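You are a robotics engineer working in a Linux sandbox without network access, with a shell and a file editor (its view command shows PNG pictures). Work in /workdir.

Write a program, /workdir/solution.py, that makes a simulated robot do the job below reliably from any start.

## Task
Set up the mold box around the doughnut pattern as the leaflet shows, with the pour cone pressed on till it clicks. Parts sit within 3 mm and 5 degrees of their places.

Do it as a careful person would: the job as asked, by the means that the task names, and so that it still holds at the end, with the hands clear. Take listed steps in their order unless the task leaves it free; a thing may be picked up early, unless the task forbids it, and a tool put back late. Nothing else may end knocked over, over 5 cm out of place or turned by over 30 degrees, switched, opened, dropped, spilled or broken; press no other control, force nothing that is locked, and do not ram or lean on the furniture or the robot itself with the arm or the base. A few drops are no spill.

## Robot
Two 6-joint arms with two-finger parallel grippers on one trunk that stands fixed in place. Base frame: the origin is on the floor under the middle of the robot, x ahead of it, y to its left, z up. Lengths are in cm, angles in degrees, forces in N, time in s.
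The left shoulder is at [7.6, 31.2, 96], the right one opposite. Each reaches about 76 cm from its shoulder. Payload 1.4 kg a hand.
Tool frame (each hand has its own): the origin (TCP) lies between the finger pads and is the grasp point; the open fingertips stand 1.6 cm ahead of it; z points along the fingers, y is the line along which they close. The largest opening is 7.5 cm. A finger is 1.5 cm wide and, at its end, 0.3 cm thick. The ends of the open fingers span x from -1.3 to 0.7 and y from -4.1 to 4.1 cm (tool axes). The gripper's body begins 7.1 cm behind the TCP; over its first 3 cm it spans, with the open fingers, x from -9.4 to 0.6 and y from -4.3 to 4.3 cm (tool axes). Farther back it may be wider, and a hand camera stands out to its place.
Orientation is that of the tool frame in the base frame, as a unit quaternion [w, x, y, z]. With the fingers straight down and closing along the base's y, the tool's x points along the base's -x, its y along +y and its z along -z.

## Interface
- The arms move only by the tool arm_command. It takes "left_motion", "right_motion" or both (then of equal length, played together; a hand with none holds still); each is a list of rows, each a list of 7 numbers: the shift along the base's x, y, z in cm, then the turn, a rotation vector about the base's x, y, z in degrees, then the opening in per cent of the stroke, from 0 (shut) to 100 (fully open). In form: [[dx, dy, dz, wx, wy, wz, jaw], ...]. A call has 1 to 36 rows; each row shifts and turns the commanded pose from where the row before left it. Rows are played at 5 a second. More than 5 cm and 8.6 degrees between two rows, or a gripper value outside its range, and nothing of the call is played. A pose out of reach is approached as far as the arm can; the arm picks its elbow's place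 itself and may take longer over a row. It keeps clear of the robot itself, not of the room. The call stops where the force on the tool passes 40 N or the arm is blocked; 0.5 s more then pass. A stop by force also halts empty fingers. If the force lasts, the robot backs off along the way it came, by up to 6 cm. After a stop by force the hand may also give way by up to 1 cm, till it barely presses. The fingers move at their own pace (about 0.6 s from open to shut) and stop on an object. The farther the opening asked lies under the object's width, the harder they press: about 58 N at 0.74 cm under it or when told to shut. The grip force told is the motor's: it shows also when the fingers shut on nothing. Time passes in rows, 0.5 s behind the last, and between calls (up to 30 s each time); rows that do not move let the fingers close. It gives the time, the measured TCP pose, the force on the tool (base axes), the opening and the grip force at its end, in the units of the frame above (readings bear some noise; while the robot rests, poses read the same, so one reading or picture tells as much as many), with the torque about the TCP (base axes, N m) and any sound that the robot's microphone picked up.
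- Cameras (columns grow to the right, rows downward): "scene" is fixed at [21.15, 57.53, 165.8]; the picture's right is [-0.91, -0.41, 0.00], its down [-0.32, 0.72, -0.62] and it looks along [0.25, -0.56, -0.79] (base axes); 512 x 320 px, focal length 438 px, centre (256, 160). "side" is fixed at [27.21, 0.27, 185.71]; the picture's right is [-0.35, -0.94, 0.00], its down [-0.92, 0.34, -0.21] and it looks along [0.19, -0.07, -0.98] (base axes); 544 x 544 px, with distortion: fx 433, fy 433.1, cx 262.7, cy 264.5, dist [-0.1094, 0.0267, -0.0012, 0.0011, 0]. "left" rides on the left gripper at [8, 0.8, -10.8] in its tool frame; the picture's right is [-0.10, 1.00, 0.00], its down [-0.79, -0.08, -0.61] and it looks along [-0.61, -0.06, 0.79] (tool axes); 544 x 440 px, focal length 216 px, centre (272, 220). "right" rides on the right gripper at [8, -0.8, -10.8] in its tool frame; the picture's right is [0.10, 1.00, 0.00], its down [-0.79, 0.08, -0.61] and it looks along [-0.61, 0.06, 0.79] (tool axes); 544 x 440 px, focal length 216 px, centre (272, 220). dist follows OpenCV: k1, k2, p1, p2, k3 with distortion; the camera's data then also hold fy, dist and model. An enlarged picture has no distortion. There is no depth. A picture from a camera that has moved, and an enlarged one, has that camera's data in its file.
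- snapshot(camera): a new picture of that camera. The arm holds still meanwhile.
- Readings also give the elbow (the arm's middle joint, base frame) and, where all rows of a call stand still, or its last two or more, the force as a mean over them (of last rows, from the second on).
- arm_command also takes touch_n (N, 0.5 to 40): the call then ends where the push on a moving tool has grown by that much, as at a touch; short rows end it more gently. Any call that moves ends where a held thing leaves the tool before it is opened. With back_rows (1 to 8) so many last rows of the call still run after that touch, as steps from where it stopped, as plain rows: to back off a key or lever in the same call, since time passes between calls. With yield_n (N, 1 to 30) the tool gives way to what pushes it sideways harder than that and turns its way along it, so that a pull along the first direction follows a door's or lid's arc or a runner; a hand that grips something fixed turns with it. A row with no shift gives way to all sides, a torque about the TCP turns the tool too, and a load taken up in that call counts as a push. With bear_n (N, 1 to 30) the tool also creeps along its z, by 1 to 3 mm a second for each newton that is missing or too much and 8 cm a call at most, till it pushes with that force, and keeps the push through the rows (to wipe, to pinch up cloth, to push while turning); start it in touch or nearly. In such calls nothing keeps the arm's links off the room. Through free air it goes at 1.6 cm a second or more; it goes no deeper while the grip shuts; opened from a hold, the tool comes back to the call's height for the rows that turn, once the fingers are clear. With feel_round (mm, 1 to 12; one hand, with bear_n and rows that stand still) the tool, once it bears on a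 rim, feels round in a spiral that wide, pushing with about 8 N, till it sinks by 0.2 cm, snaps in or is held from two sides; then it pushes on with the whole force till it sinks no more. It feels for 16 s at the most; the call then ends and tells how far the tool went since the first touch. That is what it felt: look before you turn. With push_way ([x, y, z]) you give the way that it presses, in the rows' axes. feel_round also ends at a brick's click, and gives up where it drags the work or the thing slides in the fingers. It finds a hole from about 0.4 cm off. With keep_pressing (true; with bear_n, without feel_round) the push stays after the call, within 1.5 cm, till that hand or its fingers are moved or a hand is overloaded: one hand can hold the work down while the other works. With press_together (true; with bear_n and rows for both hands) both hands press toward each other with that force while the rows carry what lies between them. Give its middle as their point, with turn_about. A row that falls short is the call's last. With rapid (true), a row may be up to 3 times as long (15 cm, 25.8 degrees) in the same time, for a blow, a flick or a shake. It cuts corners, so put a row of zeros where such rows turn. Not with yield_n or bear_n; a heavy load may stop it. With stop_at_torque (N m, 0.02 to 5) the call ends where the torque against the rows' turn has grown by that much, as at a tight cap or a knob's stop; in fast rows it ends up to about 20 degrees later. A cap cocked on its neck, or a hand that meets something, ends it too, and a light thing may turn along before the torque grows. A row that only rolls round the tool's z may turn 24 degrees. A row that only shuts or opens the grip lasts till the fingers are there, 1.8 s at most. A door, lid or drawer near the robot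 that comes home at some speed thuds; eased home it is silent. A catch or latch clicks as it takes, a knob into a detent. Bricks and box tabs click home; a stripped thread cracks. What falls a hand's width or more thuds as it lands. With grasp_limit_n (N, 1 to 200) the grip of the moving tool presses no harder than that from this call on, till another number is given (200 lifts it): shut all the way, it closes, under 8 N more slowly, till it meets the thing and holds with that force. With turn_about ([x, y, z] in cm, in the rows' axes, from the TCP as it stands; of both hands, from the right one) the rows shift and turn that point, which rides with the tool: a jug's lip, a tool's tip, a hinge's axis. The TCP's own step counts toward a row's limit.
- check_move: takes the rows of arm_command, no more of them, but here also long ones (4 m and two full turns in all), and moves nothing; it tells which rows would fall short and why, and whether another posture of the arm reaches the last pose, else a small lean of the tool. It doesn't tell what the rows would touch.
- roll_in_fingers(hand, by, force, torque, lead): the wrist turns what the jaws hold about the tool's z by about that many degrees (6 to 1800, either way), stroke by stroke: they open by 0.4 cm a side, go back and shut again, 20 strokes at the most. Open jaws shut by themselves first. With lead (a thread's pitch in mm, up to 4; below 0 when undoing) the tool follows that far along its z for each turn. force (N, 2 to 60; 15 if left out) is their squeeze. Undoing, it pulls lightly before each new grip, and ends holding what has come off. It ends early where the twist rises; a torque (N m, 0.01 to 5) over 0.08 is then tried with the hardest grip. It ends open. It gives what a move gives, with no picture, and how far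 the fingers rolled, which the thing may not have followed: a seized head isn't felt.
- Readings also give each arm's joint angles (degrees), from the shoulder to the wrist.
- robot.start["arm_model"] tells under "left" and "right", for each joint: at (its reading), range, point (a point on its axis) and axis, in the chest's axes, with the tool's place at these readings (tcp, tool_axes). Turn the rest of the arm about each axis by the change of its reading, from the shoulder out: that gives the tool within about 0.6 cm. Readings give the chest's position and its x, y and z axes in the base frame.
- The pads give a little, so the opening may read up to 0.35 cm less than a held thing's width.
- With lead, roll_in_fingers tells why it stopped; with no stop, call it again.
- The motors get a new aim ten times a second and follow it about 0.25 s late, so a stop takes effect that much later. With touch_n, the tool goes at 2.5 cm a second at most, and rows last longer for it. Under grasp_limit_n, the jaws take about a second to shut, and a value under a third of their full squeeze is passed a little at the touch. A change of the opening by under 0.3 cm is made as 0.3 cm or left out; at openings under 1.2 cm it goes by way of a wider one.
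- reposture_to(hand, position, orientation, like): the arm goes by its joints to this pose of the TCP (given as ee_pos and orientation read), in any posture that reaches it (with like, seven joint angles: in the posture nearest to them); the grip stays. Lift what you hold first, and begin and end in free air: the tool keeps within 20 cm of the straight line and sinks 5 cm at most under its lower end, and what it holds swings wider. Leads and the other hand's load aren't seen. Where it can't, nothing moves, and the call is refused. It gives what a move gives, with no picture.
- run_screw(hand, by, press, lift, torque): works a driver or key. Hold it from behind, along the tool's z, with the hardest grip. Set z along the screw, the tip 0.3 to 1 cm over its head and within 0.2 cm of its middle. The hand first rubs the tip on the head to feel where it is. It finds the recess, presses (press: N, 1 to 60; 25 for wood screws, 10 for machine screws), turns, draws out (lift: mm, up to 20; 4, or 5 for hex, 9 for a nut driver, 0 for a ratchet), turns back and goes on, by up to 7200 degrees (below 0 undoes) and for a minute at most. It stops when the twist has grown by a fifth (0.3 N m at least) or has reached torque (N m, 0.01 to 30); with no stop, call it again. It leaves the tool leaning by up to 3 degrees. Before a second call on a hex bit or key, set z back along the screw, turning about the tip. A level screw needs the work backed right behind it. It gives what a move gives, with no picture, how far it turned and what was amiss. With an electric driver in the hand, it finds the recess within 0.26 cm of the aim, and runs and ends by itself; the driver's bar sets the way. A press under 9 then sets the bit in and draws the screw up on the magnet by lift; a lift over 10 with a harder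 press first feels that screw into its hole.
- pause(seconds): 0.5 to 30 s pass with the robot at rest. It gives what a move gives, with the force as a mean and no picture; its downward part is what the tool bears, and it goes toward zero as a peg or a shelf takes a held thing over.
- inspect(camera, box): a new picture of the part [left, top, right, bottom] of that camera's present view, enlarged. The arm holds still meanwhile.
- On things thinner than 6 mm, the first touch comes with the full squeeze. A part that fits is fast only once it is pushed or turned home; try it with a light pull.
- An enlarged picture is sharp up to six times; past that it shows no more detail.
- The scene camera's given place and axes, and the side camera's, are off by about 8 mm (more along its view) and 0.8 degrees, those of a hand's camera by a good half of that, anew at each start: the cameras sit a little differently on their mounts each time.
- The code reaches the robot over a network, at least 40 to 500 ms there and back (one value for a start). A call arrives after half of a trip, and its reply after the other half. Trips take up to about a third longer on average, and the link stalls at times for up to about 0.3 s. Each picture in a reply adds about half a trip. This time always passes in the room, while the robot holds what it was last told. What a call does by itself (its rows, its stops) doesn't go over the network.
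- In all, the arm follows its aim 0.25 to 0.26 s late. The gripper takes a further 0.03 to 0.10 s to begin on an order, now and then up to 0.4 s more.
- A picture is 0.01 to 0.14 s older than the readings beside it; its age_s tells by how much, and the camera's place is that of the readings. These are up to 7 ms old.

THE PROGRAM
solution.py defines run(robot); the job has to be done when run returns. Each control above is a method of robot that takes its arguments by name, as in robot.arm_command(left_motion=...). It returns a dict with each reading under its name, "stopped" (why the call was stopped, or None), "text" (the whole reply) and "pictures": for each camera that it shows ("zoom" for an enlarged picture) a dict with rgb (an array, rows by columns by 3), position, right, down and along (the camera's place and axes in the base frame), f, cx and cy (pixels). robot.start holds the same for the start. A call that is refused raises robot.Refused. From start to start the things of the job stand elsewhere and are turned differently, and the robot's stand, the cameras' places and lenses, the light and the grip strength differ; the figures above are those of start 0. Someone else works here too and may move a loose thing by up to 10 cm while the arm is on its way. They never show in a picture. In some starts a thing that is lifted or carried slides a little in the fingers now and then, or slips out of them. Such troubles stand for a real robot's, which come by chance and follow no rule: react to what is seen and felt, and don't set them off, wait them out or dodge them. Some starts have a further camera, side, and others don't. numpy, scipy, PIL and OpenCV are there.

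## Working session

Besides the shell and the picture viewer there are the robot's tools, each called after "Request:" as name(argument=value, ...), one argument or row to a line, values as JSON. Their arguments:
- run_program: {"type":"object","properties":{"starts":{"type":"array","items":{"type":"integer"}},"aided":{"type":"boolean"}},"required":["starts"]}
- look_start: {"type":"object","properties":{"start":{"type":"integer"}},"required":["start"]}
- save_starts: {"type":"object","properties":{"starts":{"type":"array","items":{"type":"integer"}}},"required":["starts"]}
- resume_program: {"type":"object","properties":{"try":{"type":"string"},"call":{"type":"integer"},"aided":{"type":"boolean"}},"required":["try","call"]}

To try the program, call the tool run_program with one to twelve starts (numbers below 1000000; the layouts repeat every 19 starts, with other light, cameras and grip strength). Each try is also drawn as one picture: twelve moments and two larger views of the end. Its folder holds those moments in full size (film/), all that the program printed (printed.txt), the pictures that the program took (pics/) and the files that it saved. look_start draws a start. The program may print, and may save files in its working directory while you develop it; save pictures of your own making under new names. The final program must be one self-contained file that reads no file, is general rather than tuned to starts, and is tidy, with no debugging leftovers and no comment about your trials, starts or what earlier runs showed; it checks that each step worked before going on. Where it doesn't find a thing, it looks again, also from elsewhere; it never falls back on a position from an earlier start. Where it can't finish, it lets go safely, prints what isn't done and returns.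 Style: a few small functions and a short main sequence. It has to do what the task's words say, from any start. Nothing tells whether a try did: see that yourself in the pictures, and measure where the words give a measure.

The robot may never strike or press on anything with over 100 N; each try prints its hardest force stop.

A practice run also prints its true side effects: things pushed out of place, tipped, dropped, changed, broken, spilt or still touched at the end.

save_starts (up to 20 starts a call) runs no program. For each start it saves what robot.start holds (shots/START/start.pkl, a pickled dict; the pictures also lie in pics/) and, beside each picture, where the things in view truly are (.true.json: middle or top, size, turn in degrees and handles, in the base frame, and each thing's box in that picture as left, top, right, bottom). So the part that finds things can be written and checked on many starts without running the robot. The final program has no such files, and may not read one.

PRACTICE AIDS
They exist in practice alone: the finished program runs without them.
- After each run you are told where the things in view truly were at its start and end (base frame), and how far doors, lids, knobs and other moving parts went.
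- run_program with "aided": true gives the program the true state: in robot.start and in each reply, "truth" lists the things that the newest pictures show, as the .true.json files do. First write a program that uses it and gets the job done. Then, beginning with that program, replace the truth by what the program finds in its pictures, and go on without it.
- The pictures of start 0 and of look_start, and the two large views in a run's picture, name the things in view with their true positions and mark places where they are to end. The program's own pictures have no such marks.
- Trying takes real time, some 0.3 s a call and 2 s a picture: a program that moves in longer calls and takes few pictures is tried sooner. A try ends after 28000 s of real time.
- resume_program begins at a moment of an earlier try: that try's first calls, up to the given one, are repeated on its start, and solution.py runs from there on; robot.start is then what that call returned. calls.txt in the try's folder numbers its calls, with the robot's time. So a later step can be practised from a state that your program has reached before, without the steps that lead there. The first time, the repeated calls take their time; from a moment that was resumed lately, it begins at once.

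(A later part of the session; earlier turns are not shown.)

Request:
resume_program(
  try="012_start0",
  call=110,
)

```text
start 0: the program ran to its end; ended at 582 s after 145 calls; force stops 0; side effects: mold post2 is still touched; picture: runs/015_start0/film.png
truly, at the start (base frame, cm): doughnut pattern middle [42.8, -25.4, 74.9], turned 26.0 degrees; corner post middle [49.6, 17.4, 77.5], turned -23.0 degrees; corner post middle [66.3, 2.7, 77.5], turned -17.0 degrees; corner post middle [55.7, -13.7, 77.5], turned 31.0 degrees; corner post middle [45.2, -13.8, 77.5], turned -169.0 degrees; mold panel middle [59.6, 33.8, 77.3], turned -23.0 degrees; mold panel middle [58.2, 30.5, 77.3], turned -23.0 degrees; mold panel middle [56.8, 27.2, 77.3], turned -23.0 degrees; mold panel middle [55.4, 23.9, 77.3], turned -23.0 degrees; pour cone middle [46.2, -7.9, 75.8], turned 124.0 degrees; letter c block middle [41.8, -43.5, 75.6], turned -90.0 degrees; letter a block middle [41.8, -36.0, 75.6], turned -90.0 degrees; display sign middle [49.8, 61.2, 83.5], turned 180.0 degrees; letter t block middle [50.3, -43.5, 75.6], turned -90.0 degrees; letter m block middle [50.3, -36.0, 75.6], turned -90.0 degrees; tube lid middle [40.8, 71.0, 74.7], turned 180.0 degrees
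truly, at the end (base frame, cm): doughnut pattern middle [52.9, 5.5, 77.1], turned 44.0 degrees; corner post middle [49.6, 17.4, 77.5], turned -23.0 degrees; corner post middle [66.3, 2.7, 77.5], turned -17.0 degrees; corner post middle [58.7, -0.6, 79.9], turned 0.0 degrees; corner post middle [45.2, -13.8, 77.5], turned -169.0 degrees; mold panel middle [59.6, 33.8, 77.3], turned -23.0 degrees; mold panel middle [58.2, 30.5, 77.3], turned -23.0 degrees; mold panel middle [56.8, 27.2, 77.3], turned -23.0 degrees; mold panel middle [55.4, 23.9, 77.3], turned -23.0 degrees; pour cone middle [52.8, 5.5, 79.9], turned 173.0 degrees; mold base middle [52.8, 5.5, 76.5], turned -90.0 degrees; leaflet middle [83.7, 6.5, 87.3], turned -91.0 degrees; slotted block middle [57.5, 28.9, 74.8], turned -113.0 degrees; display sign middle [49.8, 61.2, 83.5], turned 180.0 degrees; letter m block middle [50.3, -36.0, 75.6], turned -90.0 degrees; sign rest middle [49.8, 61.5, 75.0], turned -90.0 degrees
 0.02 -0.07 -0.01 -0.04  0.   -0.19]
     (14, 0.35, 0.35) [ 0.59 -0.03 -0.04] [ -9.47 -10.34  -0.13] [-5.  -3.6  1.2] 
     (14, -0.35, 0.6) [-0.04  0.01 -0.3 ] [-10.91 -10.41  -0.26] [4.1 2.8 0.9] 
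     (0, -0.3, 0.8) [ 0.36  0.48 -0.07] [-0.26 -1.25  0.12] [-5.9 -4.1  2.8] 
     (0, 0, 1.6) [ 0.97  0.58 -0.21] [ 0.56 -2.33 -0.05] [-0.2  2.4 12.2] 
slid [-0.04  0.01  0.1  -0.07 -0.58  0.06]
trial 3 [ 0.22  0.16 -0.1 ] miss [-0.02 -0.01  0.05 -0.07  0.06  0.08]
     (14, 0.35, 0.35) [ 0.7   0.52 -0.17] [  9.98 -10.34   0.02] [-2.  -1.   0.5] 
     (14, -0.35, 0.6) [ 0.42  0.23 -0.14] [ 10.91 -11.41  -0.12] [3.1 1.3 0.2] 
     (0, -0.3, 0.8) [ 0.57  0.26 -0.12] [ 1.04 -1.58 -0.22] [-5.  -3.9  4.2] 
     (0, 0, 1.6) [ 1.43  0.61 -0.25] [ 0.94 -2.97 -0.22] [ 0.6  0.1 11. ] 
slid [-0.05  0.01  0.16 -0.02 -0.72  0.02]
trial 4 [ 0.18 -0.23  0.05] miss [ 0.    0.01 -0.04  0.12 -0.06 -0.1 ]
     (14, 0.35, 0.35) [ 0.51 -0.46 -0.11] [ -9.84 -10.01  -0.01] [ 1.3  1.8 -0.6] 
     (14, -0.35, 0.6) [-0.1  -0.03 -0.48] [-10.3  -10.02   0.21] [ 2.9  2.2 -0.7] 
     (0, -0.3, 0.8) [ 0.03 -0.05 -0.46] [-0.53 -0.41  0.27] [-4.5 -2.7 -0.2] 
     (0, 0, 1.6) [ 0.11 -0.19 -1.37] [-0.13  0.11  0.14] [-2.  -1.8 -1.5] 
slid [ 0.04  0.02 -0.07  0.09  0.37 -0.06]
trial 5 [-0.16  0.18  0.01] miss [ 0.03  0.01 -0.01  0.16  0.04 -0.08]
     (14, 0.35, 0.35) [ 0.16  0.56 -0.01] [10.05 -9.87 -0.09] [-0.3  0.5  0.1] 
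     (14, -0.35, 0.6) [ 0.    0.19 -0.15] [ 10.84 -11.04  -0.16] [0.8 1.1 0.3] 
     (0, -0.3, 0.8) [ 0.11  0.23 -0.1 ] [ 0.86 -1.34 -0.11] [-0.6 -0.2  4.3] 
     (0, 0, 1.6) [ 0.7   0.45 -0.25] [ 0.25 -2.11 -0.06] [-3.3 -1.   9.6] 
slid [ 0.08  0.02  0.08  0.03  0.12 -0.01]
trial 6 [-0.1  -0.04 -0.09] miss [-0.04 -0.01  0.04 -0.08  0.15  0.23]
     (14, 0.35, 0.35) [ 0.36 -0.39 -0.19] [ -9.73 -10.13  -0.03] [1.  1.2 0.1] 
     (14, -0.35, 0.6) [-0.17 -0.07 -0.47] [-10.73 -10.37  -0.37] [-2.1 -3.7  0.4] 
     (0, -0.3, 0.8) [-0.14  0.   -0.71] [-0.78 -0.63 -0.12] [1.8 1.1 0.7] 
     (0, 0, 1.6) [ 0.04 -0.27 -1.49] [-0.48 -0.15 -0.28] [-0.3  1.7  3.7] 
slid [ 0.03  0.05 -0.01 -0.08  0.11  0.11]
trial 7 [-0.19  0.09  0.03] miss [-0.02  0.09  0.08 -0.02 -0.1   0.03]
     (14, 0.35, 0.35) [ 0.27  0.41 -0.13] [ 10.11 -10.15  -0.25] [0.  0.2 0.8] 
     (14, -0.35, 0.6) [-0.19 -0.02 -0.27] [ 10.78 -10.69  -0.01] [ 3.1  2.8 -0.9] 
     (0, -0.3, 0.8) [-0.15  0.07 -0.38] [ 1.06 -0.98  0.02] [-3.6 -2.2  0.4] 
     (0, 0, 1.6) [-0.05  0.14 -1.31] [ 0.22 -0.12 -0.05] [-0.2 -0.1 -0.5]
```

```bash
cd /workdir; head -30 runs/015_start0/printed.txt | cut -c1-170
```

```text
post right cost 0.7 tilt 40 along 0.0 heading 31>3
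  fit 1 plate 0.99 190 sw 0.1 [ 0.41 -0.16  0.11 -0.36 -0.49 -0.26]
  fit 2 post 0.94 247 sw 0.1 [ 0.19 -0.35 -0.16  0.13 -0.22  1.89]
  fit 3 post 0.94 247 sw 0.0 [ 0.29 -0.28 -0.15  0.14 -0.19 21.47]
  fit 4 post 0.82 265 sw -0.4 [ -0.12  -0.28  -0.04   0.13  -0.07 -15.37]
  fit 5 plate 0.92 157 sw -0.1 [-0.3   0.08  0.14 -0.08 -0.17  0.55]
  fit 6 plate 0.92 137 sw -0.1 [-0.1   0.15 -0.03 -0.13 -0.07  0.09]
  fit 7 post 0.54 124 sw 0.3 [ 0.07  0.04 -0.09 -0.04  0.79  0.07]
slid [ 0.13  0.04 -0.14 -0.04  0.79  0.07]
trial 0 [ 0.07 -0.12 -0.09] miss [-0.05 -0.04 -0.06  0.07  0.05  0.  ]
     (14, 0.35, 0.35) [ 0.47 -0.5  -0.27] [ -9.78 -10.06  -0.1 ] [2.6 2.  2.3] 
     (14, -0.35, 0.6) [-0.09 -0.06 -0.4 ] [-10.75 -10.04  -0.19] [-3.8 -4.7  0.2] 
     (0, -0.3, 0.8) [-0.04 -0.06 -0.66] [-0.59 -0.28  0.14] [0.7 0.4 0.5] 
     (0, 0, 1.6) [ 0.02 -0.2  -1.44] [-0.33  0.09  0.09] [-0.3  0.   3.1] 
slid [ 0.    0.01  0.03  0.13 -0.09 -0.12]
trial 1 [-0.24  0.16  0.08] miss [-0.01 -0.03  0.01 -0.06 -0.11 -0.27]
     (14, 0.35, 0.35) [0.24 0.58 0.02] [ 10.07 -10.17   0.08] [0.8 0.9 1.7] 
     (14, -0.35, 0.6) [0.03 0.36 0.02] [ 11.18 -11.59   0.13] [3.  2.2 1.8] 
     (0, -0.3, 0.8) [0.2  0.32 0.06] [ 1.04 -1.63 -0.29] [1.4 1.1 6.9] 
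     (0, 0, 1.6) [ 0.95  0.66 -0.09] [ 1.01 -2.6  -0.15] [ 0.   0.8 10.3] 
slid [ 0.23  0.04  0.04 -0.1   0.64  0.12]
trial 2 [0.05 0.11 0.01] miss [ 0.02 -0.07 -0.01 -0.04  0.   -0.19]
     (14, 0.35, 0.35) [ 0.59 -0.03 -0.04] [ -9.47 -10.34  -0.13] [-5.  -3.6  1.2] 
     (14, -0.35, 0.6) [-0.04  0.01 -0.3 ] [-10.91 -10.41  -0.26] [4.1 2.8 0.9] 
     (0, -0.3, 0.8) [ 0.36  0.48 -0.07] [-0.26 -1.25  0.12] [-5.9 -4.1  2.8] 
     (0, 0, 1.6) [ 0.97  0.58 -0.21] [ 0.56 -2.33 -0.05] [-0.2  2.4 12.2] 
slid [-0.04  0.01  0.1  -0.07 -0.58  0.06]
trial 3 [ 0.22  0.16 -0.1 ] miss [-0.02 -0.01  0.05 -0.07  0.06  0.08]
     (14, 0.35, 0.35) [ 0.7   0.52 -0.17] [  9.98 -10.34   0.02] [-2.  -1.   0.5] 
     (14, -0.35, 0.6) [ 0.42  0.23 -0.14] [ 10.91 -11.41  -0.12] [3.1 1.3 0.2] 
```

```bash
cd /workdir/dev; ls; ls src; wc -l src/*.py; cat build.sh; cat src/10_geometry.py src/20_shapes.py
```

```text
base.py
blob.py
build.sh
cal.pkl
ck.sh
debug.py
kin.py
lib0.py
log0.pkl
m1.py
m2.py
m3.py
m4.py
m_survey.py
off.py
sol.py
src
t1.py
t10.py
t11.py
t12.py
t13.py
t14.py
t2.py
t3.py
t4.py
t5.py
t6.py
t7.py
t8.py
t9.py
vis0.py
10_geometry.py
20_shapes.py
30_vision.py
40_arm.py
50_finding.py
60_planning.py
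70_bench.py
80_handling.py
   82 src/10_geometry.py
   92 src/20_shapes.py
  185 src/30_vision.py
  203 src/40_arm.py
  134 src/50_finding.py
   74 src/60_planning.py
  112 src/70_bench.py
   52 src/80_handling.py
  934 total
#!/bin/bash
# usage: build.sh [extra files appended for development]
cd /workdir/dev; cat src/*.py "$@" > /workdir/solution.py; cat src/*.py > sol.py; python3 -m py_compile /workdir/solution.py
"""Sets up the mold box: doughnut, pour cone, four corner posts, four panels.

Everything is measured with the hand cameras, by fitting the parts' outlines to the pictures.
The base plate doubles as the target against which each arm is calibrated. The tight fits are
entered edge first, so that the soft wrist can slide them home. Units: cm, degrees, N.
"""
import itertools

import cv2
import numpy as np
from numpy.linalg import inv, norm
from scipy.optimize import least_squares
from scipy.spatial import ConvexHull
from scipy.spatial.transform import Rotation

X, Y, Z = np.eye(3)
TABLE = 74.0                    # height given to the table; the calibration absorbs any difference
PLATE_TOP = 2.2
SOCKET_DEPTH = 1.4
SOCKET_OFFSET = 6.0
PIN_SHOULDER = 1.8
PIN_TIP = 2.75
RACK_FLOOR = 0.5
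RACK_PITCH = 3.6
HEIGHT = {"doughnut": 1.8, "cone": 3.6, "post": 7.0, "panel": 5.6}
WIDTH = {"doughnut": 5.6, "cone": 3.2, "post": 2.0, "panel": 0.5}
OPENING = {"doughnut": 7.5, "cone": 5.2, "post": 3.8, "panel": 2.4}


class Trouble(Exception):
    """A step did not work out."""


# ---------------------------------------------------------------- poses (4 x 4 matrices)

def pose(place=(0, 0, 0), turn=(0, 0, 0)):
    """Pose from a place and a rotation vector."""
    frame = np.eye(4)
    frame[:3, :3] = cv2.Rodrigues(np.radians(np.array(turn, float)))[0]
    frame[:3, 3] = place
    return frame


def apply(frame, points):
    return np.asarray(points, float) @ frame[:3, :3].T + frame[:3, 3]


def change(start, end):
    """Shift and rotation vector, in the outer axes, that take one pose to another."""
    turn = Rotation.from_matrix(end[:3, :3] @ start[:3, :3].T).as_rotvec(degrees=True)
    return np.r_[end[:3, 3] - start[:3, 3], turn]


def changed(frame, step):
    """Inverse of change()."""
    result = pose(turn=step[3:]) @ frame
    result[:3, 3] = frame[:3, 3] + step[:3]
    return result


def between(start, end, count):
    """So many poses that lead evenly from one pose up to and including another."""
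    return [changed(start, change(start, end) * (k + 1) / count) for k in range(count)]


def raised(frame, height):
    return pose(Z * height) @ frame


def yaw_of(frame):
    return np.degrees(np.arctan2(frame[1, 0], frame[0, 0]))


def tilt_of(frame):
    return np.degrees(np.arccos(np.clip(frame[2, 2], -1, 1)))


def tool_pose(place, heading, tilt):
    """Fingers down, swung forward by tilt, toward the given compass heading."""
    return pose(place, Z * heading) @ pose(turn=Y * (180 - tilt))


# ---------------------------------------------------------------- shapes (lists of convex solids)

class Solid:
    def __init__(self, corners):
        hull = ConvexHull(corners)
        self.corners = hull.points[hull.vertices]
        self.planes = np.unique(hull.equations.round(4), axis=0)


def box(xs, ys, zs):
    return Solid(list(itertools.product(xs, ys, zs)))


def lathe(*profile):
    angles = np.linspace(0, 2 * np.pi, 32, endpoint=False)
    return Solid([(r * np.cos(a), r * np.sin(a), z) for r, z in profile for a in angles])


def finger(side):
    """Sections along a finger: z, its far and near edge in x, its thickness."""
    sections = [(1.6, -0.6, 0.62, 0.28), (0.0, -2.0, 0.66, 0.55), (-2.6, -4.4, 0.72, 1.2),
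                (-5.4, -10.0, 0.9, 2.3), (-7.1, -10.0, 0.9, 2.3)]
    rings = [[(x, side * y, z) for x in (far, near) for y in (0, thick)]
             for z, far, near, thick in sections]
    return [Solid(a + b) for a, b in zip(rings, rings[1:])]


CORNERS = [(1, 1), (1, -1), (-1, 1), (-1, -1)]
SHAPES = {
    "doughnut": [lathe(*[(1.9 + 0.9 * np.sin(a), 0.9 - 0.9 * np.cos(a))
                         for a in np.linspace(0, np.pi, 9)])],
    "cone": [lathe((1.1, 0), (1.1, 1.3)), lathe((1.1, 1.3), (1.6, 2.5), (1.6, 3.6))],
    "post": [box((-0.5, 0.5), (-0.5, 0.5), (0.03, 6.96))]
            + [box((0.32 * i, 0.98 * i), (0.32 * j, 0.98 * j), (0.03, 6.96)) for i, j in CORNERS],
    "panel": [Solid([(i * x, j * 0.25, z) for i, j in CORNERS
                     for x, z in ((5.15, 0), (5.45, 0.3), (5.45, 5.3), (5.15, 5.6))])],
    "plate": [box((-8.5, 8.5), (-8.5, 8.5), (-0.001, 0))]
             + [box(SOCKET_OFFSET * i + np.array([-1.035, 1.035]),
                    SOCKET_OFFSET * j + np.array([-1.035, 1.035]), (-0.001, 0)) for i, j in CORNERS],
    "pin": [lathe((0.8, 0), (0.8, PIN_SHOULDER), (0.3, PIN_TIP))],
    "rack": [box((-4.5, 4.5), (-7, 7), (0, 1.7))],
    "clutter": [box((-0.6, 0.6), (-0.6, 0.6), (0, 3.3))],
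    "left finger": finger(1),
    "right finger": finger(-1),
    "palm": [box((-10, 1), (-4.5, 4.5), (-16, -6.3))],
    "camera": [box((7.0, 10.6), (-2.2, 2.2), (-13.5, -10.0)), box((1, 7), (-1.3, 1.3), (-13, -11))],
    "slab": [box((-8.5, 8.5), (-8.5, 8.5), (-PLATE_TOP, 0))],
}
SHAPES["panels"] = [Solid(SHAPES["panel"][0].corners + Y * RACK_PITCH * k)
                    for k in (-1.5, -0.5, 0.5, 1.5)]


class Thing:
    """A shape at a pose. A part's origin is the middle of its underside; the plate's, of its top."""

    def __init__(self, kind, frame, shape=None):
        self.kind, self.pose = kind, frame
        self.shape = SHAPES[kind] if shape is None else shape
        self.radius = max(np.abs(solid.corners[:, :2]).max() for solid in self.shape) * 1.4

    @property
    def place(self):
        return self.pose[:3, 3]

    def corners(self):
        return apply(self.pose, np.vstack([solid.corners for solid in self.shape]))

    def blocks(self, eye, points, margin=0.0, reach=1.0):
        """Which sight lines from the eye to the points (or reach times as far) hit this thing."""
        inward = inv(self.pose)
        eye = apply(inward, eye)
        rays = apply(inward, points) - eye
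        hit = np.zeros(len(rays), bool)
        for solid in self.shape:
            slope = rays @ solid.planes[:, :3].T + 1e-12
            cross = (margin - solid.planes[:, :3] @ eye - solid.planes[:, 3]) / slope
            enter = np.where(slope < 0, cross, 0).max(1)
            hit |= np.maximum(enter, 0) < np.where(slope > 0, cross, reach).min(1)
        return hit

    def distance(self, points):
        """A lower bound of the distance to the points; negative inside."""
        local = apply(inv(self.pose), points)
        return np.min([(local @ solid.planes[:, :3].T + solid.planes[:, 3]).max(-1)
                       for solid in self.shape], 0)


def gripper(tool, opening):
    return [Thing("left finger", tool @ pose(Y * opening / 2)),
            Thing("right finger", tool @ pose(-Y * opening / 2)), Thing("palm", tool)]
```

```bash
cd /workdir/dev; cat src/30_vision.py src/40_arm.py
```

```text
# ---------------------------------------------------------------- pictures and outline fitting

def ramp(value, low, high):
    return np.clip((value - low) / (high - low), 0, 1)


def likeness(kind, rgb):
    """How well colours, given relative to the table's grey, match a kind of thing (0 to 1)."""
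    r, g, b = rgb[..., 0], rgb[..., 1], rgb[..., 2]

    def excess(one, other):
        return (one - other) / (one + other + 0.1)

    if kind in ("panel", "panels"):
        return ramp(excess(b, r), 0.08, 0.22)
    if kind == "post":
        return ramp(rgb.max(-1), 0.7, 0.35) * ramp(excess(b, r), 0.3, 0.15)
    if kind == "fingertips":
        return ramp(rgb.max(-1), 0.9, 0.5)
    if kind == "cone":
        return ramp(excess(r, b), 0.12, 0.3) * ramp(excess(g, b), 0.03, 0.12)
    if kind == "icing":
        return ramp(excess(r, g), 0.06, 0.14) * ramp(excess(b, g), 0.0, 0.05)
    return ramp(excess(r, np.minimum(g, b)), 0.07, 0.18)


def sample(image, pixels):
    flat = pixels.reshape(len(pixels), -1, 2).astype(np.float32)
    values = cv2.remap(image, flat[..., 0], flat[..., 1], cv2.INTER_LINEAR,
                       borderMode=cv2.BORDER_REPLICATE)
    return values.reshape(pixels.shape[:-1] + image.shape[2:])


def camera_of(data):
    camera = pose(data["position"])
    axes = np.c_[data["right"], data["down"], data["along"]]
    camera[:3, :3] = Rotation.from_matrix(axes).as_matrix()
    return camera


class Picture:
    """A picture with its colours relative to the table's grey and the camera's believed pose."""

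    def __init__(self, data, camera, grey, hand):
        self.rgb = data["rgb"].astype(np.float32) / np.float32(grey)
        self.size = np.array(self.rgb.shape[1::-1])
        self.focal = data["f"]
        self.centre = np.array([data["cx"], data["cy"]]) - 0.5
        self.data, self.camera, self.hand = data, camera, hand

    @property
    def eye(self):
        return self.camera[:3, 3]

    def project(self, points):
        seen = apply(inv(self.camera), points)
        return seen[..., :2] / np.maximum(seen[..., 2:], 0.01) * self.focal + self.centre

    def contains(self, pixels):
        return ((pixels > 3) & (pixels < self.size - 4)).all(-1)


def solid_outline(picture, corners):
    """Points along a convex solid's silhouette, with their outward normals in the picture."""
    depth = apply(inv(picture.camera), corners)[:, 2] - 1
    ahead = depth > 0
    if ahead.sum() < 2:
        return np.zeros((0, 3)), np.zeros((0, 2))
    share = (depth[ahead, None] / (depth[ahead, None] - depth[~ahead]))[..., None]
    cuts = corners[ahead, None] * (1 - share) + corners[~ahead] * share
    corners = np.vstack([corners[ahead], cuts.reshape(-1, 3)])
    ring = corners[cv2.convexHull(np.float32(picture.project(corners)), returnPoints=False)[:, 0]]
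    edges = np.roll(ring, -1, 0) - ring
    lengths = norm(edges, axis=1) + 1e-9
    ends = np.cumsum(lengths)
    step = 3 * norm(ring.mean(0) - picture.eye) / picture.focal
    along = np.arange(step / 2, ends[-1], step)
    k = np.searchsorted(ends, along)
    points = ring[k] + edges[k] * (1 - (ends[k] - along) / lengths[k])[:, None]
    ways = picture.project(ring[k] + edges[k]) - picture.project(ring[k])
    return points, ways[:, ::-1] * [1, -1] / (norm(ways, axis=1)[:, None] + 1e-9)


def outline(picture, thing, others):
    """The stretches of a thing's silhouette that the picture can show."""
    pieces = [solid_outline(picture, apply(thing.pose, solid.corners)) for solid in thing.shape]
    points, normals = (np.vstack(part) for part in zip(*pieces))
    keep = picture.contains(picture.project(points))
    points, normals = points[keep], normals[keep]
    keep = np.ones(len(points), bool)
    if thing.kind != "plate":
        pixel = (points - picture.eye) @ picture.camera[:3, 2:3] / picture.focal
        outside = points + 1.5 * pixel * normals @ picture.camera[:3, :2].T
        keep = ~thing.blocks(picture.eye, outside, reach=9)
    for other in others:
        keep &= ~other.blocks(picture.eye, points, margin=0.12)
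    return points[keep], normals[keep]


def edge_evidence(picture, kind, pixels, normals, span):
    """Offsets across the outline, and how much each looks like the thing's edge at each point."""
    step = max(0.5, span / 12)
    offsets = np.arange(-round(span / step) - 4, round(span / step) + 5) * step
    image = cv2.GaussianBlur(picture.rgb, (0, 0), max(0.6, 0.7 * step))
    line = pixels[:, None] + offsets[:, None] * normals[:, None]
    sideways = (normals[:, ::-1] * [-1, 1])[:, None]
    colours = np.mean([sample(image, line + k * sideways) for k in (-1.2, 0, 1.2)], 0)
    contrast = norm(colours[:, 5:-3] - colours[:, 3:-5], axis=2)
    if kind != "plate":
        match = likeness(kind, colours)
        contrast *= 0.5 * np.clip(match[:, :-8] - match[:, 8:], 0, 1)
    return offsets[4:-4], contrast


def best_shift(offsets, contrast, slopes, here, spread):
    """Random search for the pose change that lays most of the outline on edges."""
    merit = contrast / (contrast + max(0.04, np.median(contrast.max(1))))
    span, rows = offsets[-1], np.arange(len(merit))
    stiffness = np.diag(spread ** -2.0) + slopes.T @ slopes / len(merit) * (2.5 / span) ** 2
    root = np.linalg.cholesky(inv(stiffness))
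    random = np.random.default_rng(0)
    best = np.zeros((1, 7))
    for width in (1, 0.4, 0.25, 0.15, 0.1):
        trials = best[np.arange(900) % len(best)] + width * random.normal(size=(900, 7)) @ root.T
        trials = np.vstack([best, trials])
        cells = np.rint((trials @ slopes.T + span) / (offsets[1] - offsets[0])).astype(int)
        inside = (cells >= 0) & (cells < len(offsets))
        score = (merit[rows, np.clip(cells, 0, len(offsets) - 1)] * inside).mean(1)
        score -= 0.004 * (((here + trials) / spread) ** 2).sum(1)
        best = trials[np.argsort(-score)[:12]]
    return best[0]


def nearest_shift(offsets, contrast, slopes, here, spread):
    """Robust least squares on the nearest edges; also gives which points found one."""
    span, rows = offsets[-1], np.arange(len(contrast))
    k = np.argmax((contrast * np.exp(-0.5 * (offsets / span) ** 2))[:, 1:-1], 1) + 1
    before, peak, after = (contrast[rows, k + i] for i in (-1, 0, 1))
    bend = np.minimum(before - 2 * peak + after, -1e-9)
    goal = offsets[k] + 0.5 * (offsets[1] - offsets[0]) * np.clip((before - after) / bend, -1, 1)
    strength = ramp(peak, 0.012, 0.04)
    step = np.zeros(7)
    for scale in (0.6, 0.4, 0.25, 0.25):
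        weight = strength / (1 + ((goal - slopes @ step) / (scale * span)) ** 2) ** 2
        weight *= min(0.5, 25 / len(weight))
        step = np.linalg.solve(slopes.T @ (slopes * weight[:, None]) + np.diag(spread ** -2.0),
                               slopes.T @ (weight * goal) - here / spread ** 2)
    return step, strength * (np.abs(goal - slopes @ step) < 1.5)


def fit(picture, thing, spread, others=(), span=12, pivot=None):
    """Moves a copy of the thing till its outline lies on the picture's edges.

    spread holds the likely shifts and turns about the pivot's axes (the thing's own if left out).
    The outline may also swell or shrink a little, as blur and glare make it do.
    The copy's support is the share of its visible outline that was found, its count the points.
    """
    pivot = thing.pose if pivot is None else pivot
    spread, local = np.r_[spread, 1.5], inv(pivot) @ thing.pose
    spans = [span / 2 ** k for k in range(5) if span / 2 ** k > 4] + [4, 3, 2.5]
    here, found = np.zeros(7), np.zeros(1)

    def moved(x):
        return pivot @ pose(x[:3], x[3:6]) @ local

    for span in spans:
        points, normals = outline(picture, Thing(thing.kind, moved(here), thing.shape), others)
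        if len(points) < 12:
            found = np.zeros(1)
            break
        pixels, own = picture.project(points), apply(inv(moved(here)), points)
        slopes = np.array([((picture.project(apply(moved(here + nudge), own)) - pixels)
                            * normals).sum(1) / 0.001 for nudge in 0.001 * np.eye(7)]).T
        slopes[:, 6] = 1
        evidence = edge_evidence(picture, thing.kind, pixels + here[6] * normals, normals, span)
        if span > 4:
            step = best_shift(*evidence, slopes, here, spread)
        else:
            step, found = nearest_shift(*evidence, slopes, here, spread)
        here = here + step
    result = Thing(thing.kind, moved(here), thing.shape)
    result.support, result.count, result.swell = found.mean(), found.sum(), here[6]
    return result


# ---------------------------------------------------------------- arms

LINKS = [(0 * Z, Z), (2 * X, Y), (26.4 * Z, Y), (25.2 * Z, Y), (7.39 * Z, X), (0 * Z, Z)]
TCP = np.array([4.43, 0, 16.62])
STRETCH = 51.4                                   # shoulder to wrist with the elbow almost straight
JOINT_RANGE = np.array([[-140, -85, 0, -72, -84, -115], [140, 115, 158, 100, 84, 115]])
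JOINT_STIFFNESS = np.repeat([640, 80], 3)        # N cm per degree
STROKE = 7.5
HEADROOM = 9.5                                   # over the table, for crossing it


def chain(base, angles):
    """The frames of the six joints and of the tool."""
    frames = [pose(base)]
    for (offset, axis), angle in zip(LINKS, angles):
        frames.append(frames[-1] @ pose(offset, axis * angle))
    return frames[1:] + [frames[-1] @ pose(TCP)]


def joints(base, tool):
    """Joint angles for a tool pose, and the stretch that it asks for.

    A pose that is too far away is drawn in toward the shoulder, keeping height and orientation.
    """
    wrist = apply(tool, -TCP) - base
    swing = np.degrees(np.arctan2(wrist[1], wrist[0]))
    axes = (pose(turn=-Z * swing) @ tool)[:3, :3]
    pitch, side, roll = Rotation.from_matrix(axes).as_euler("YXZ")
    out = np.hypot(*wrist[:2]) - 2 - 7.39 * np.sin(pitch)
    up = wrist[2] - 7.39 * np.cos(pitch)
    stretch = np.hypot(out, up)
    length = np.clip(stretch, 5, STRETCH)
    rise = np.arccos(np.clip(up / length, -1, 1))
    shoulder = rise - np.arccos((26.4 ** 2 + length ** 2 - 25.2 ** 2) / (2 * 26.4 * length))
    elbow = np.arccos((length ** 2 - 26.4 ** 2 - 25.2 ** 2) / (2 * 26.4 * 25.2))
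    bend = pitch % (2 * np.pi) - shoulder - elbow
    return np.r_[swing, np.degrees([shoulder, elbow, bend, side, roll])], stretch


class Arm:
    """One arm with its camera. Poses are true ones, unless they are called readings or aims."""

    def __init__(self, robot, side):
        self.robot, self.side = robot, side
        self.base = np.r_[robot.start["arm_model"][side]["point"][0][:2], 0] \
            + robot.start["chest position"]
        self.errors = np.zeros(15)           # joint offsets, camera mount, shift of the base
        self.sightings = []                  # pairs of reading and true camera pose
        self.tcp_seen = None                 # the TCP in camera axes, as the fingertips show it
        self.trim = np.eye(4)                # what the last look at the plate left unexplained
        self.sag = np.zeros(6)
        self.grey = None
        self.jaw = STROKE
        self.note(robot.start)
        self.aim = self.reading
        self.mount = inv(self.reading) @ camera_of(robot.start["pictures"][side])

    def note(self, reply):
        w, x, y, z = reply[self.side + "_orientation"]
        self.reading = pose(reply[self.side + "_ee_pos"],
                            Rotation.from_quat([x, y, z, w]).as_rotvec(degrees=True))
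        self.gap = reply[self.side + "_finger_gap"]
        self.force = np.array(reply[self.side + "_ft_force"])
        self.reply = reply

    def modelled(self, reading, errors):
        return chain(self.base + errors[12:], joints(self.base, reading)[0] + errors[:6])[-1]

    def lens(self, errors):
        return self.mount @ pose(errors[6:9], errors[9:12])

    @property
    def tool(self):
        return self.trim @ self.modelled(self.reading, self.errors)

    def angles(self, tool):
        """The joint readings at which the tool truly has this pose, and the stretch."""
        angles, stretch = joints(self.base + self.errors[12:], inv(self.trim) @ tool)
        return angles - self.errors[:6], stretch

    def slack(self, tool):
        """How much farther the arm could stretch at this pose; negative if it is out of reach."""
        angles, stretch = self.angles(tool)
        spare = np.minimum(angles - JOINT_RANGE[0], JOINT_RANGE[1] - angles)[[0, 1, 3, 4, 5]]
        return min(STRETCH - stretch, (stretch - 14), spare.min() / 3)

    def aim_for(self, tool, push=None, offset=0):
        """The command that brings the tool to a pose, where it pushes with the given force."""
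        angles = self.angles(tool)[0] + self.sag + offset
        if push is not None:
            *frames, tip = chain(self.base, angles)
            torques = [np.cross(tip[:3, 3] - frame[:3, 3], push) @ frame[:3, :3] @ axis
                       for frame, (_, axis) in zip(frames, LINKS)]
            angles = angles + torques / JOINT_STIFFNESS
        return chain(self.base, angles)[-1]

    def send(self, aims, pace=3.0, rest=1, **options):
        """Plays straight stretches through the aims, at pace cm a row."""
        rows = []
        for aim in aims:
            step = change(self.aim, aim)
            count = int(max(norm(step[:3]) / pace, norm(step[3:]) / min(7.5, 2 + 2 * pace))) + 1
            rows += [[*(step / count)]] * count
            self.aim = aim
        rows = [[*map(float, row), 100 * self.jaw / STROKE] for row in rows + [[0] * 6] * rest]
        for first in range(0, len(rows), 36):
            self.note(self.robot.arm_command(**{self.side + "_motion": rows[first:first + 36]},
                                             **options))
            if self.reply["stopped"] or "out of reach" in self.reply["text"]:
                self.aim = self.reading
                return False
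        return True

    def move(self, *tools, pace=3.0):
        """Goes through the poses in straight lines, as far as they are within reach."""
        aims, here = [], self.tool
        for tool in tools:
            step = change(here, tool)
            count = int(max(norm(step[:3]) / pace, norm(step[3:]) / 7)) + 1
            aims += [self.aim_for(changed(here, step * (k + 1) / count)) for k in range(count)]
            here = tool
        return self.send(aims, pace * 1.3)

    def travel(self, tool, load=()):
        """Goes up, across by the joints and down, so that hand and load pass over everything."""
        points = np.vstack([hand_points(self.jaw)] + [thing.corners() for thing in load])

        def lifted(frame):
            return raised(frame, max(0, TABLE + HEADROOM - apply(frame, points)[:, 2].min()))

        self.sag = np.zeros(6)
        first, last = (self.angles(lifted(end))[0] for end in (self.tool, tool))
        count = int(np.abs(last - first).max() / 12) + 2
        way = [lifted(self.trim @ chain(self.base + self.errors[12:], angles + self.errors[:6])[-1])
               for angles in np.linspace(first, last, count)]
        if not self.move(*way, tool):
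            raise Trouble("the %s arm was stopped on its way" % self.side)

    def shiver(self, tools, size, fade=False):
        """Goes through the poses, one a row, shaking every joint so that friction can't hold it."""
        aims = []
        for k, tool in enumerate(tools):
            swing = size * (-1) ** k * (1 - (k + 1) / len(tools) if fade else 1)
            aims.append(self.aim_for(tool, offset=swing * np.array([0.6, 0.6, 0.8, 1, 1, 1.5])))
        return self.send(aims + [self.aim_for(tools[-1])], pace=4)

    def settle(self, tool, within=0.08):
        """Comes to rest at a pose in free air, learning how far the joints sag below their aims."""
        for _ in range(3):
            self.shiver([tool] * 12, 0.7, fade=True)
            self.sag += 0.8 * np.clip(self.angles(tool)[0] - self.angles(self.tool)[0], -0.6, 0.6)
            if norm(change(self.tool, tool)[:3]) < within:
                break

    def grip(self, opening, force=200):
        self.jaw = opening
        self.send([], rest=2, grasp_limit_n=force)

    def look(self):
        data = self.robot.snapshot(camera=self.side)["pictures"][self.side]
        self.reading = camera_of(data) @ inv(self.mount)
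        return self.picture(data, self.reading)

    def picture(self, data, reading):
        tool = self.trim @ self.modelled(reading, self.errors)
        grey = self.grey if self.grey is not None else np.median(data["rgb"][:190], axis=(0, 1))
        return Picture(data, tool @ self.lens(self.errors), grey, gripper(tool, self.gap))

    def zoom(self, picture, points, margin=12):
        """An enlarged picture of the part of this look's picture that holds the points."""
        pixels = np.clip(picture.project(points), 0, picture.size)
        low, high = pixels.min(0) - margin, pixels.max(0) + margin
        half = picture.size / 2 * np.clip(((high - low) / picture.size).max(), 0.2, 0.9)
        middle = np.clip((low + high) / 2, half, picture.size - half)
        area = [int(v) for v in np.r_[middle - half, middle + half]]
        data = self.robot.inspect(camera=self.side, box=area)["pictures"]["zoom"]
        return Picture(data, picture.camera, self.grey, picture.hand)

    def fingers(self):
        return gripper(self.tool, self.gap)

    def see_fingertips(self, picture):
        tips, roots = ([Solid(solid.corners + Y * side * self.gap / 2) for side in (1, -1)
                        for solid in finger(side)[part]] for part in (slice(2), slice(2, 4)))
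        tips, roots = Thing("fingertips", self.tool, tips), Thing("palm", self.tool, roots)
        tips = fit(self.zoom(picture, tips.corners(), 20), tips, [0.4] * 6, [roots], span=24)
        if tips.support > 0.35:
            self.tcp_seen = apply(inv(picture.camera), tips.place)

    def calibrate(self):
        """Fits joint offsets, camera mount and base shift to the plate's and the fingertips' looks."""
        likely = np.r_[5, [2.5] * 5, [0.35] * 3, [0.4] * 3, 2.5, 2.5, 1.2]

        def misfit(errors):
            gaps = [change(self.modelled(reading, errors), camera @ inv(self.lens(errors)))
                    / np.repeat([0.12, 0.25], 3) for reading, camera in self.sightings]
            if self.tcp_seen is not None:
                gaps.append((inv(self.lens(errors))[:3, 3] - self.tcp_seen) / 0.05)
            return np.concatenate(gaps + [errors / likely])

        self.errors = least_squares(misfit, self.errors, method="lm", ftol=1e-4).x
        self.trim = np.eye(4)
```

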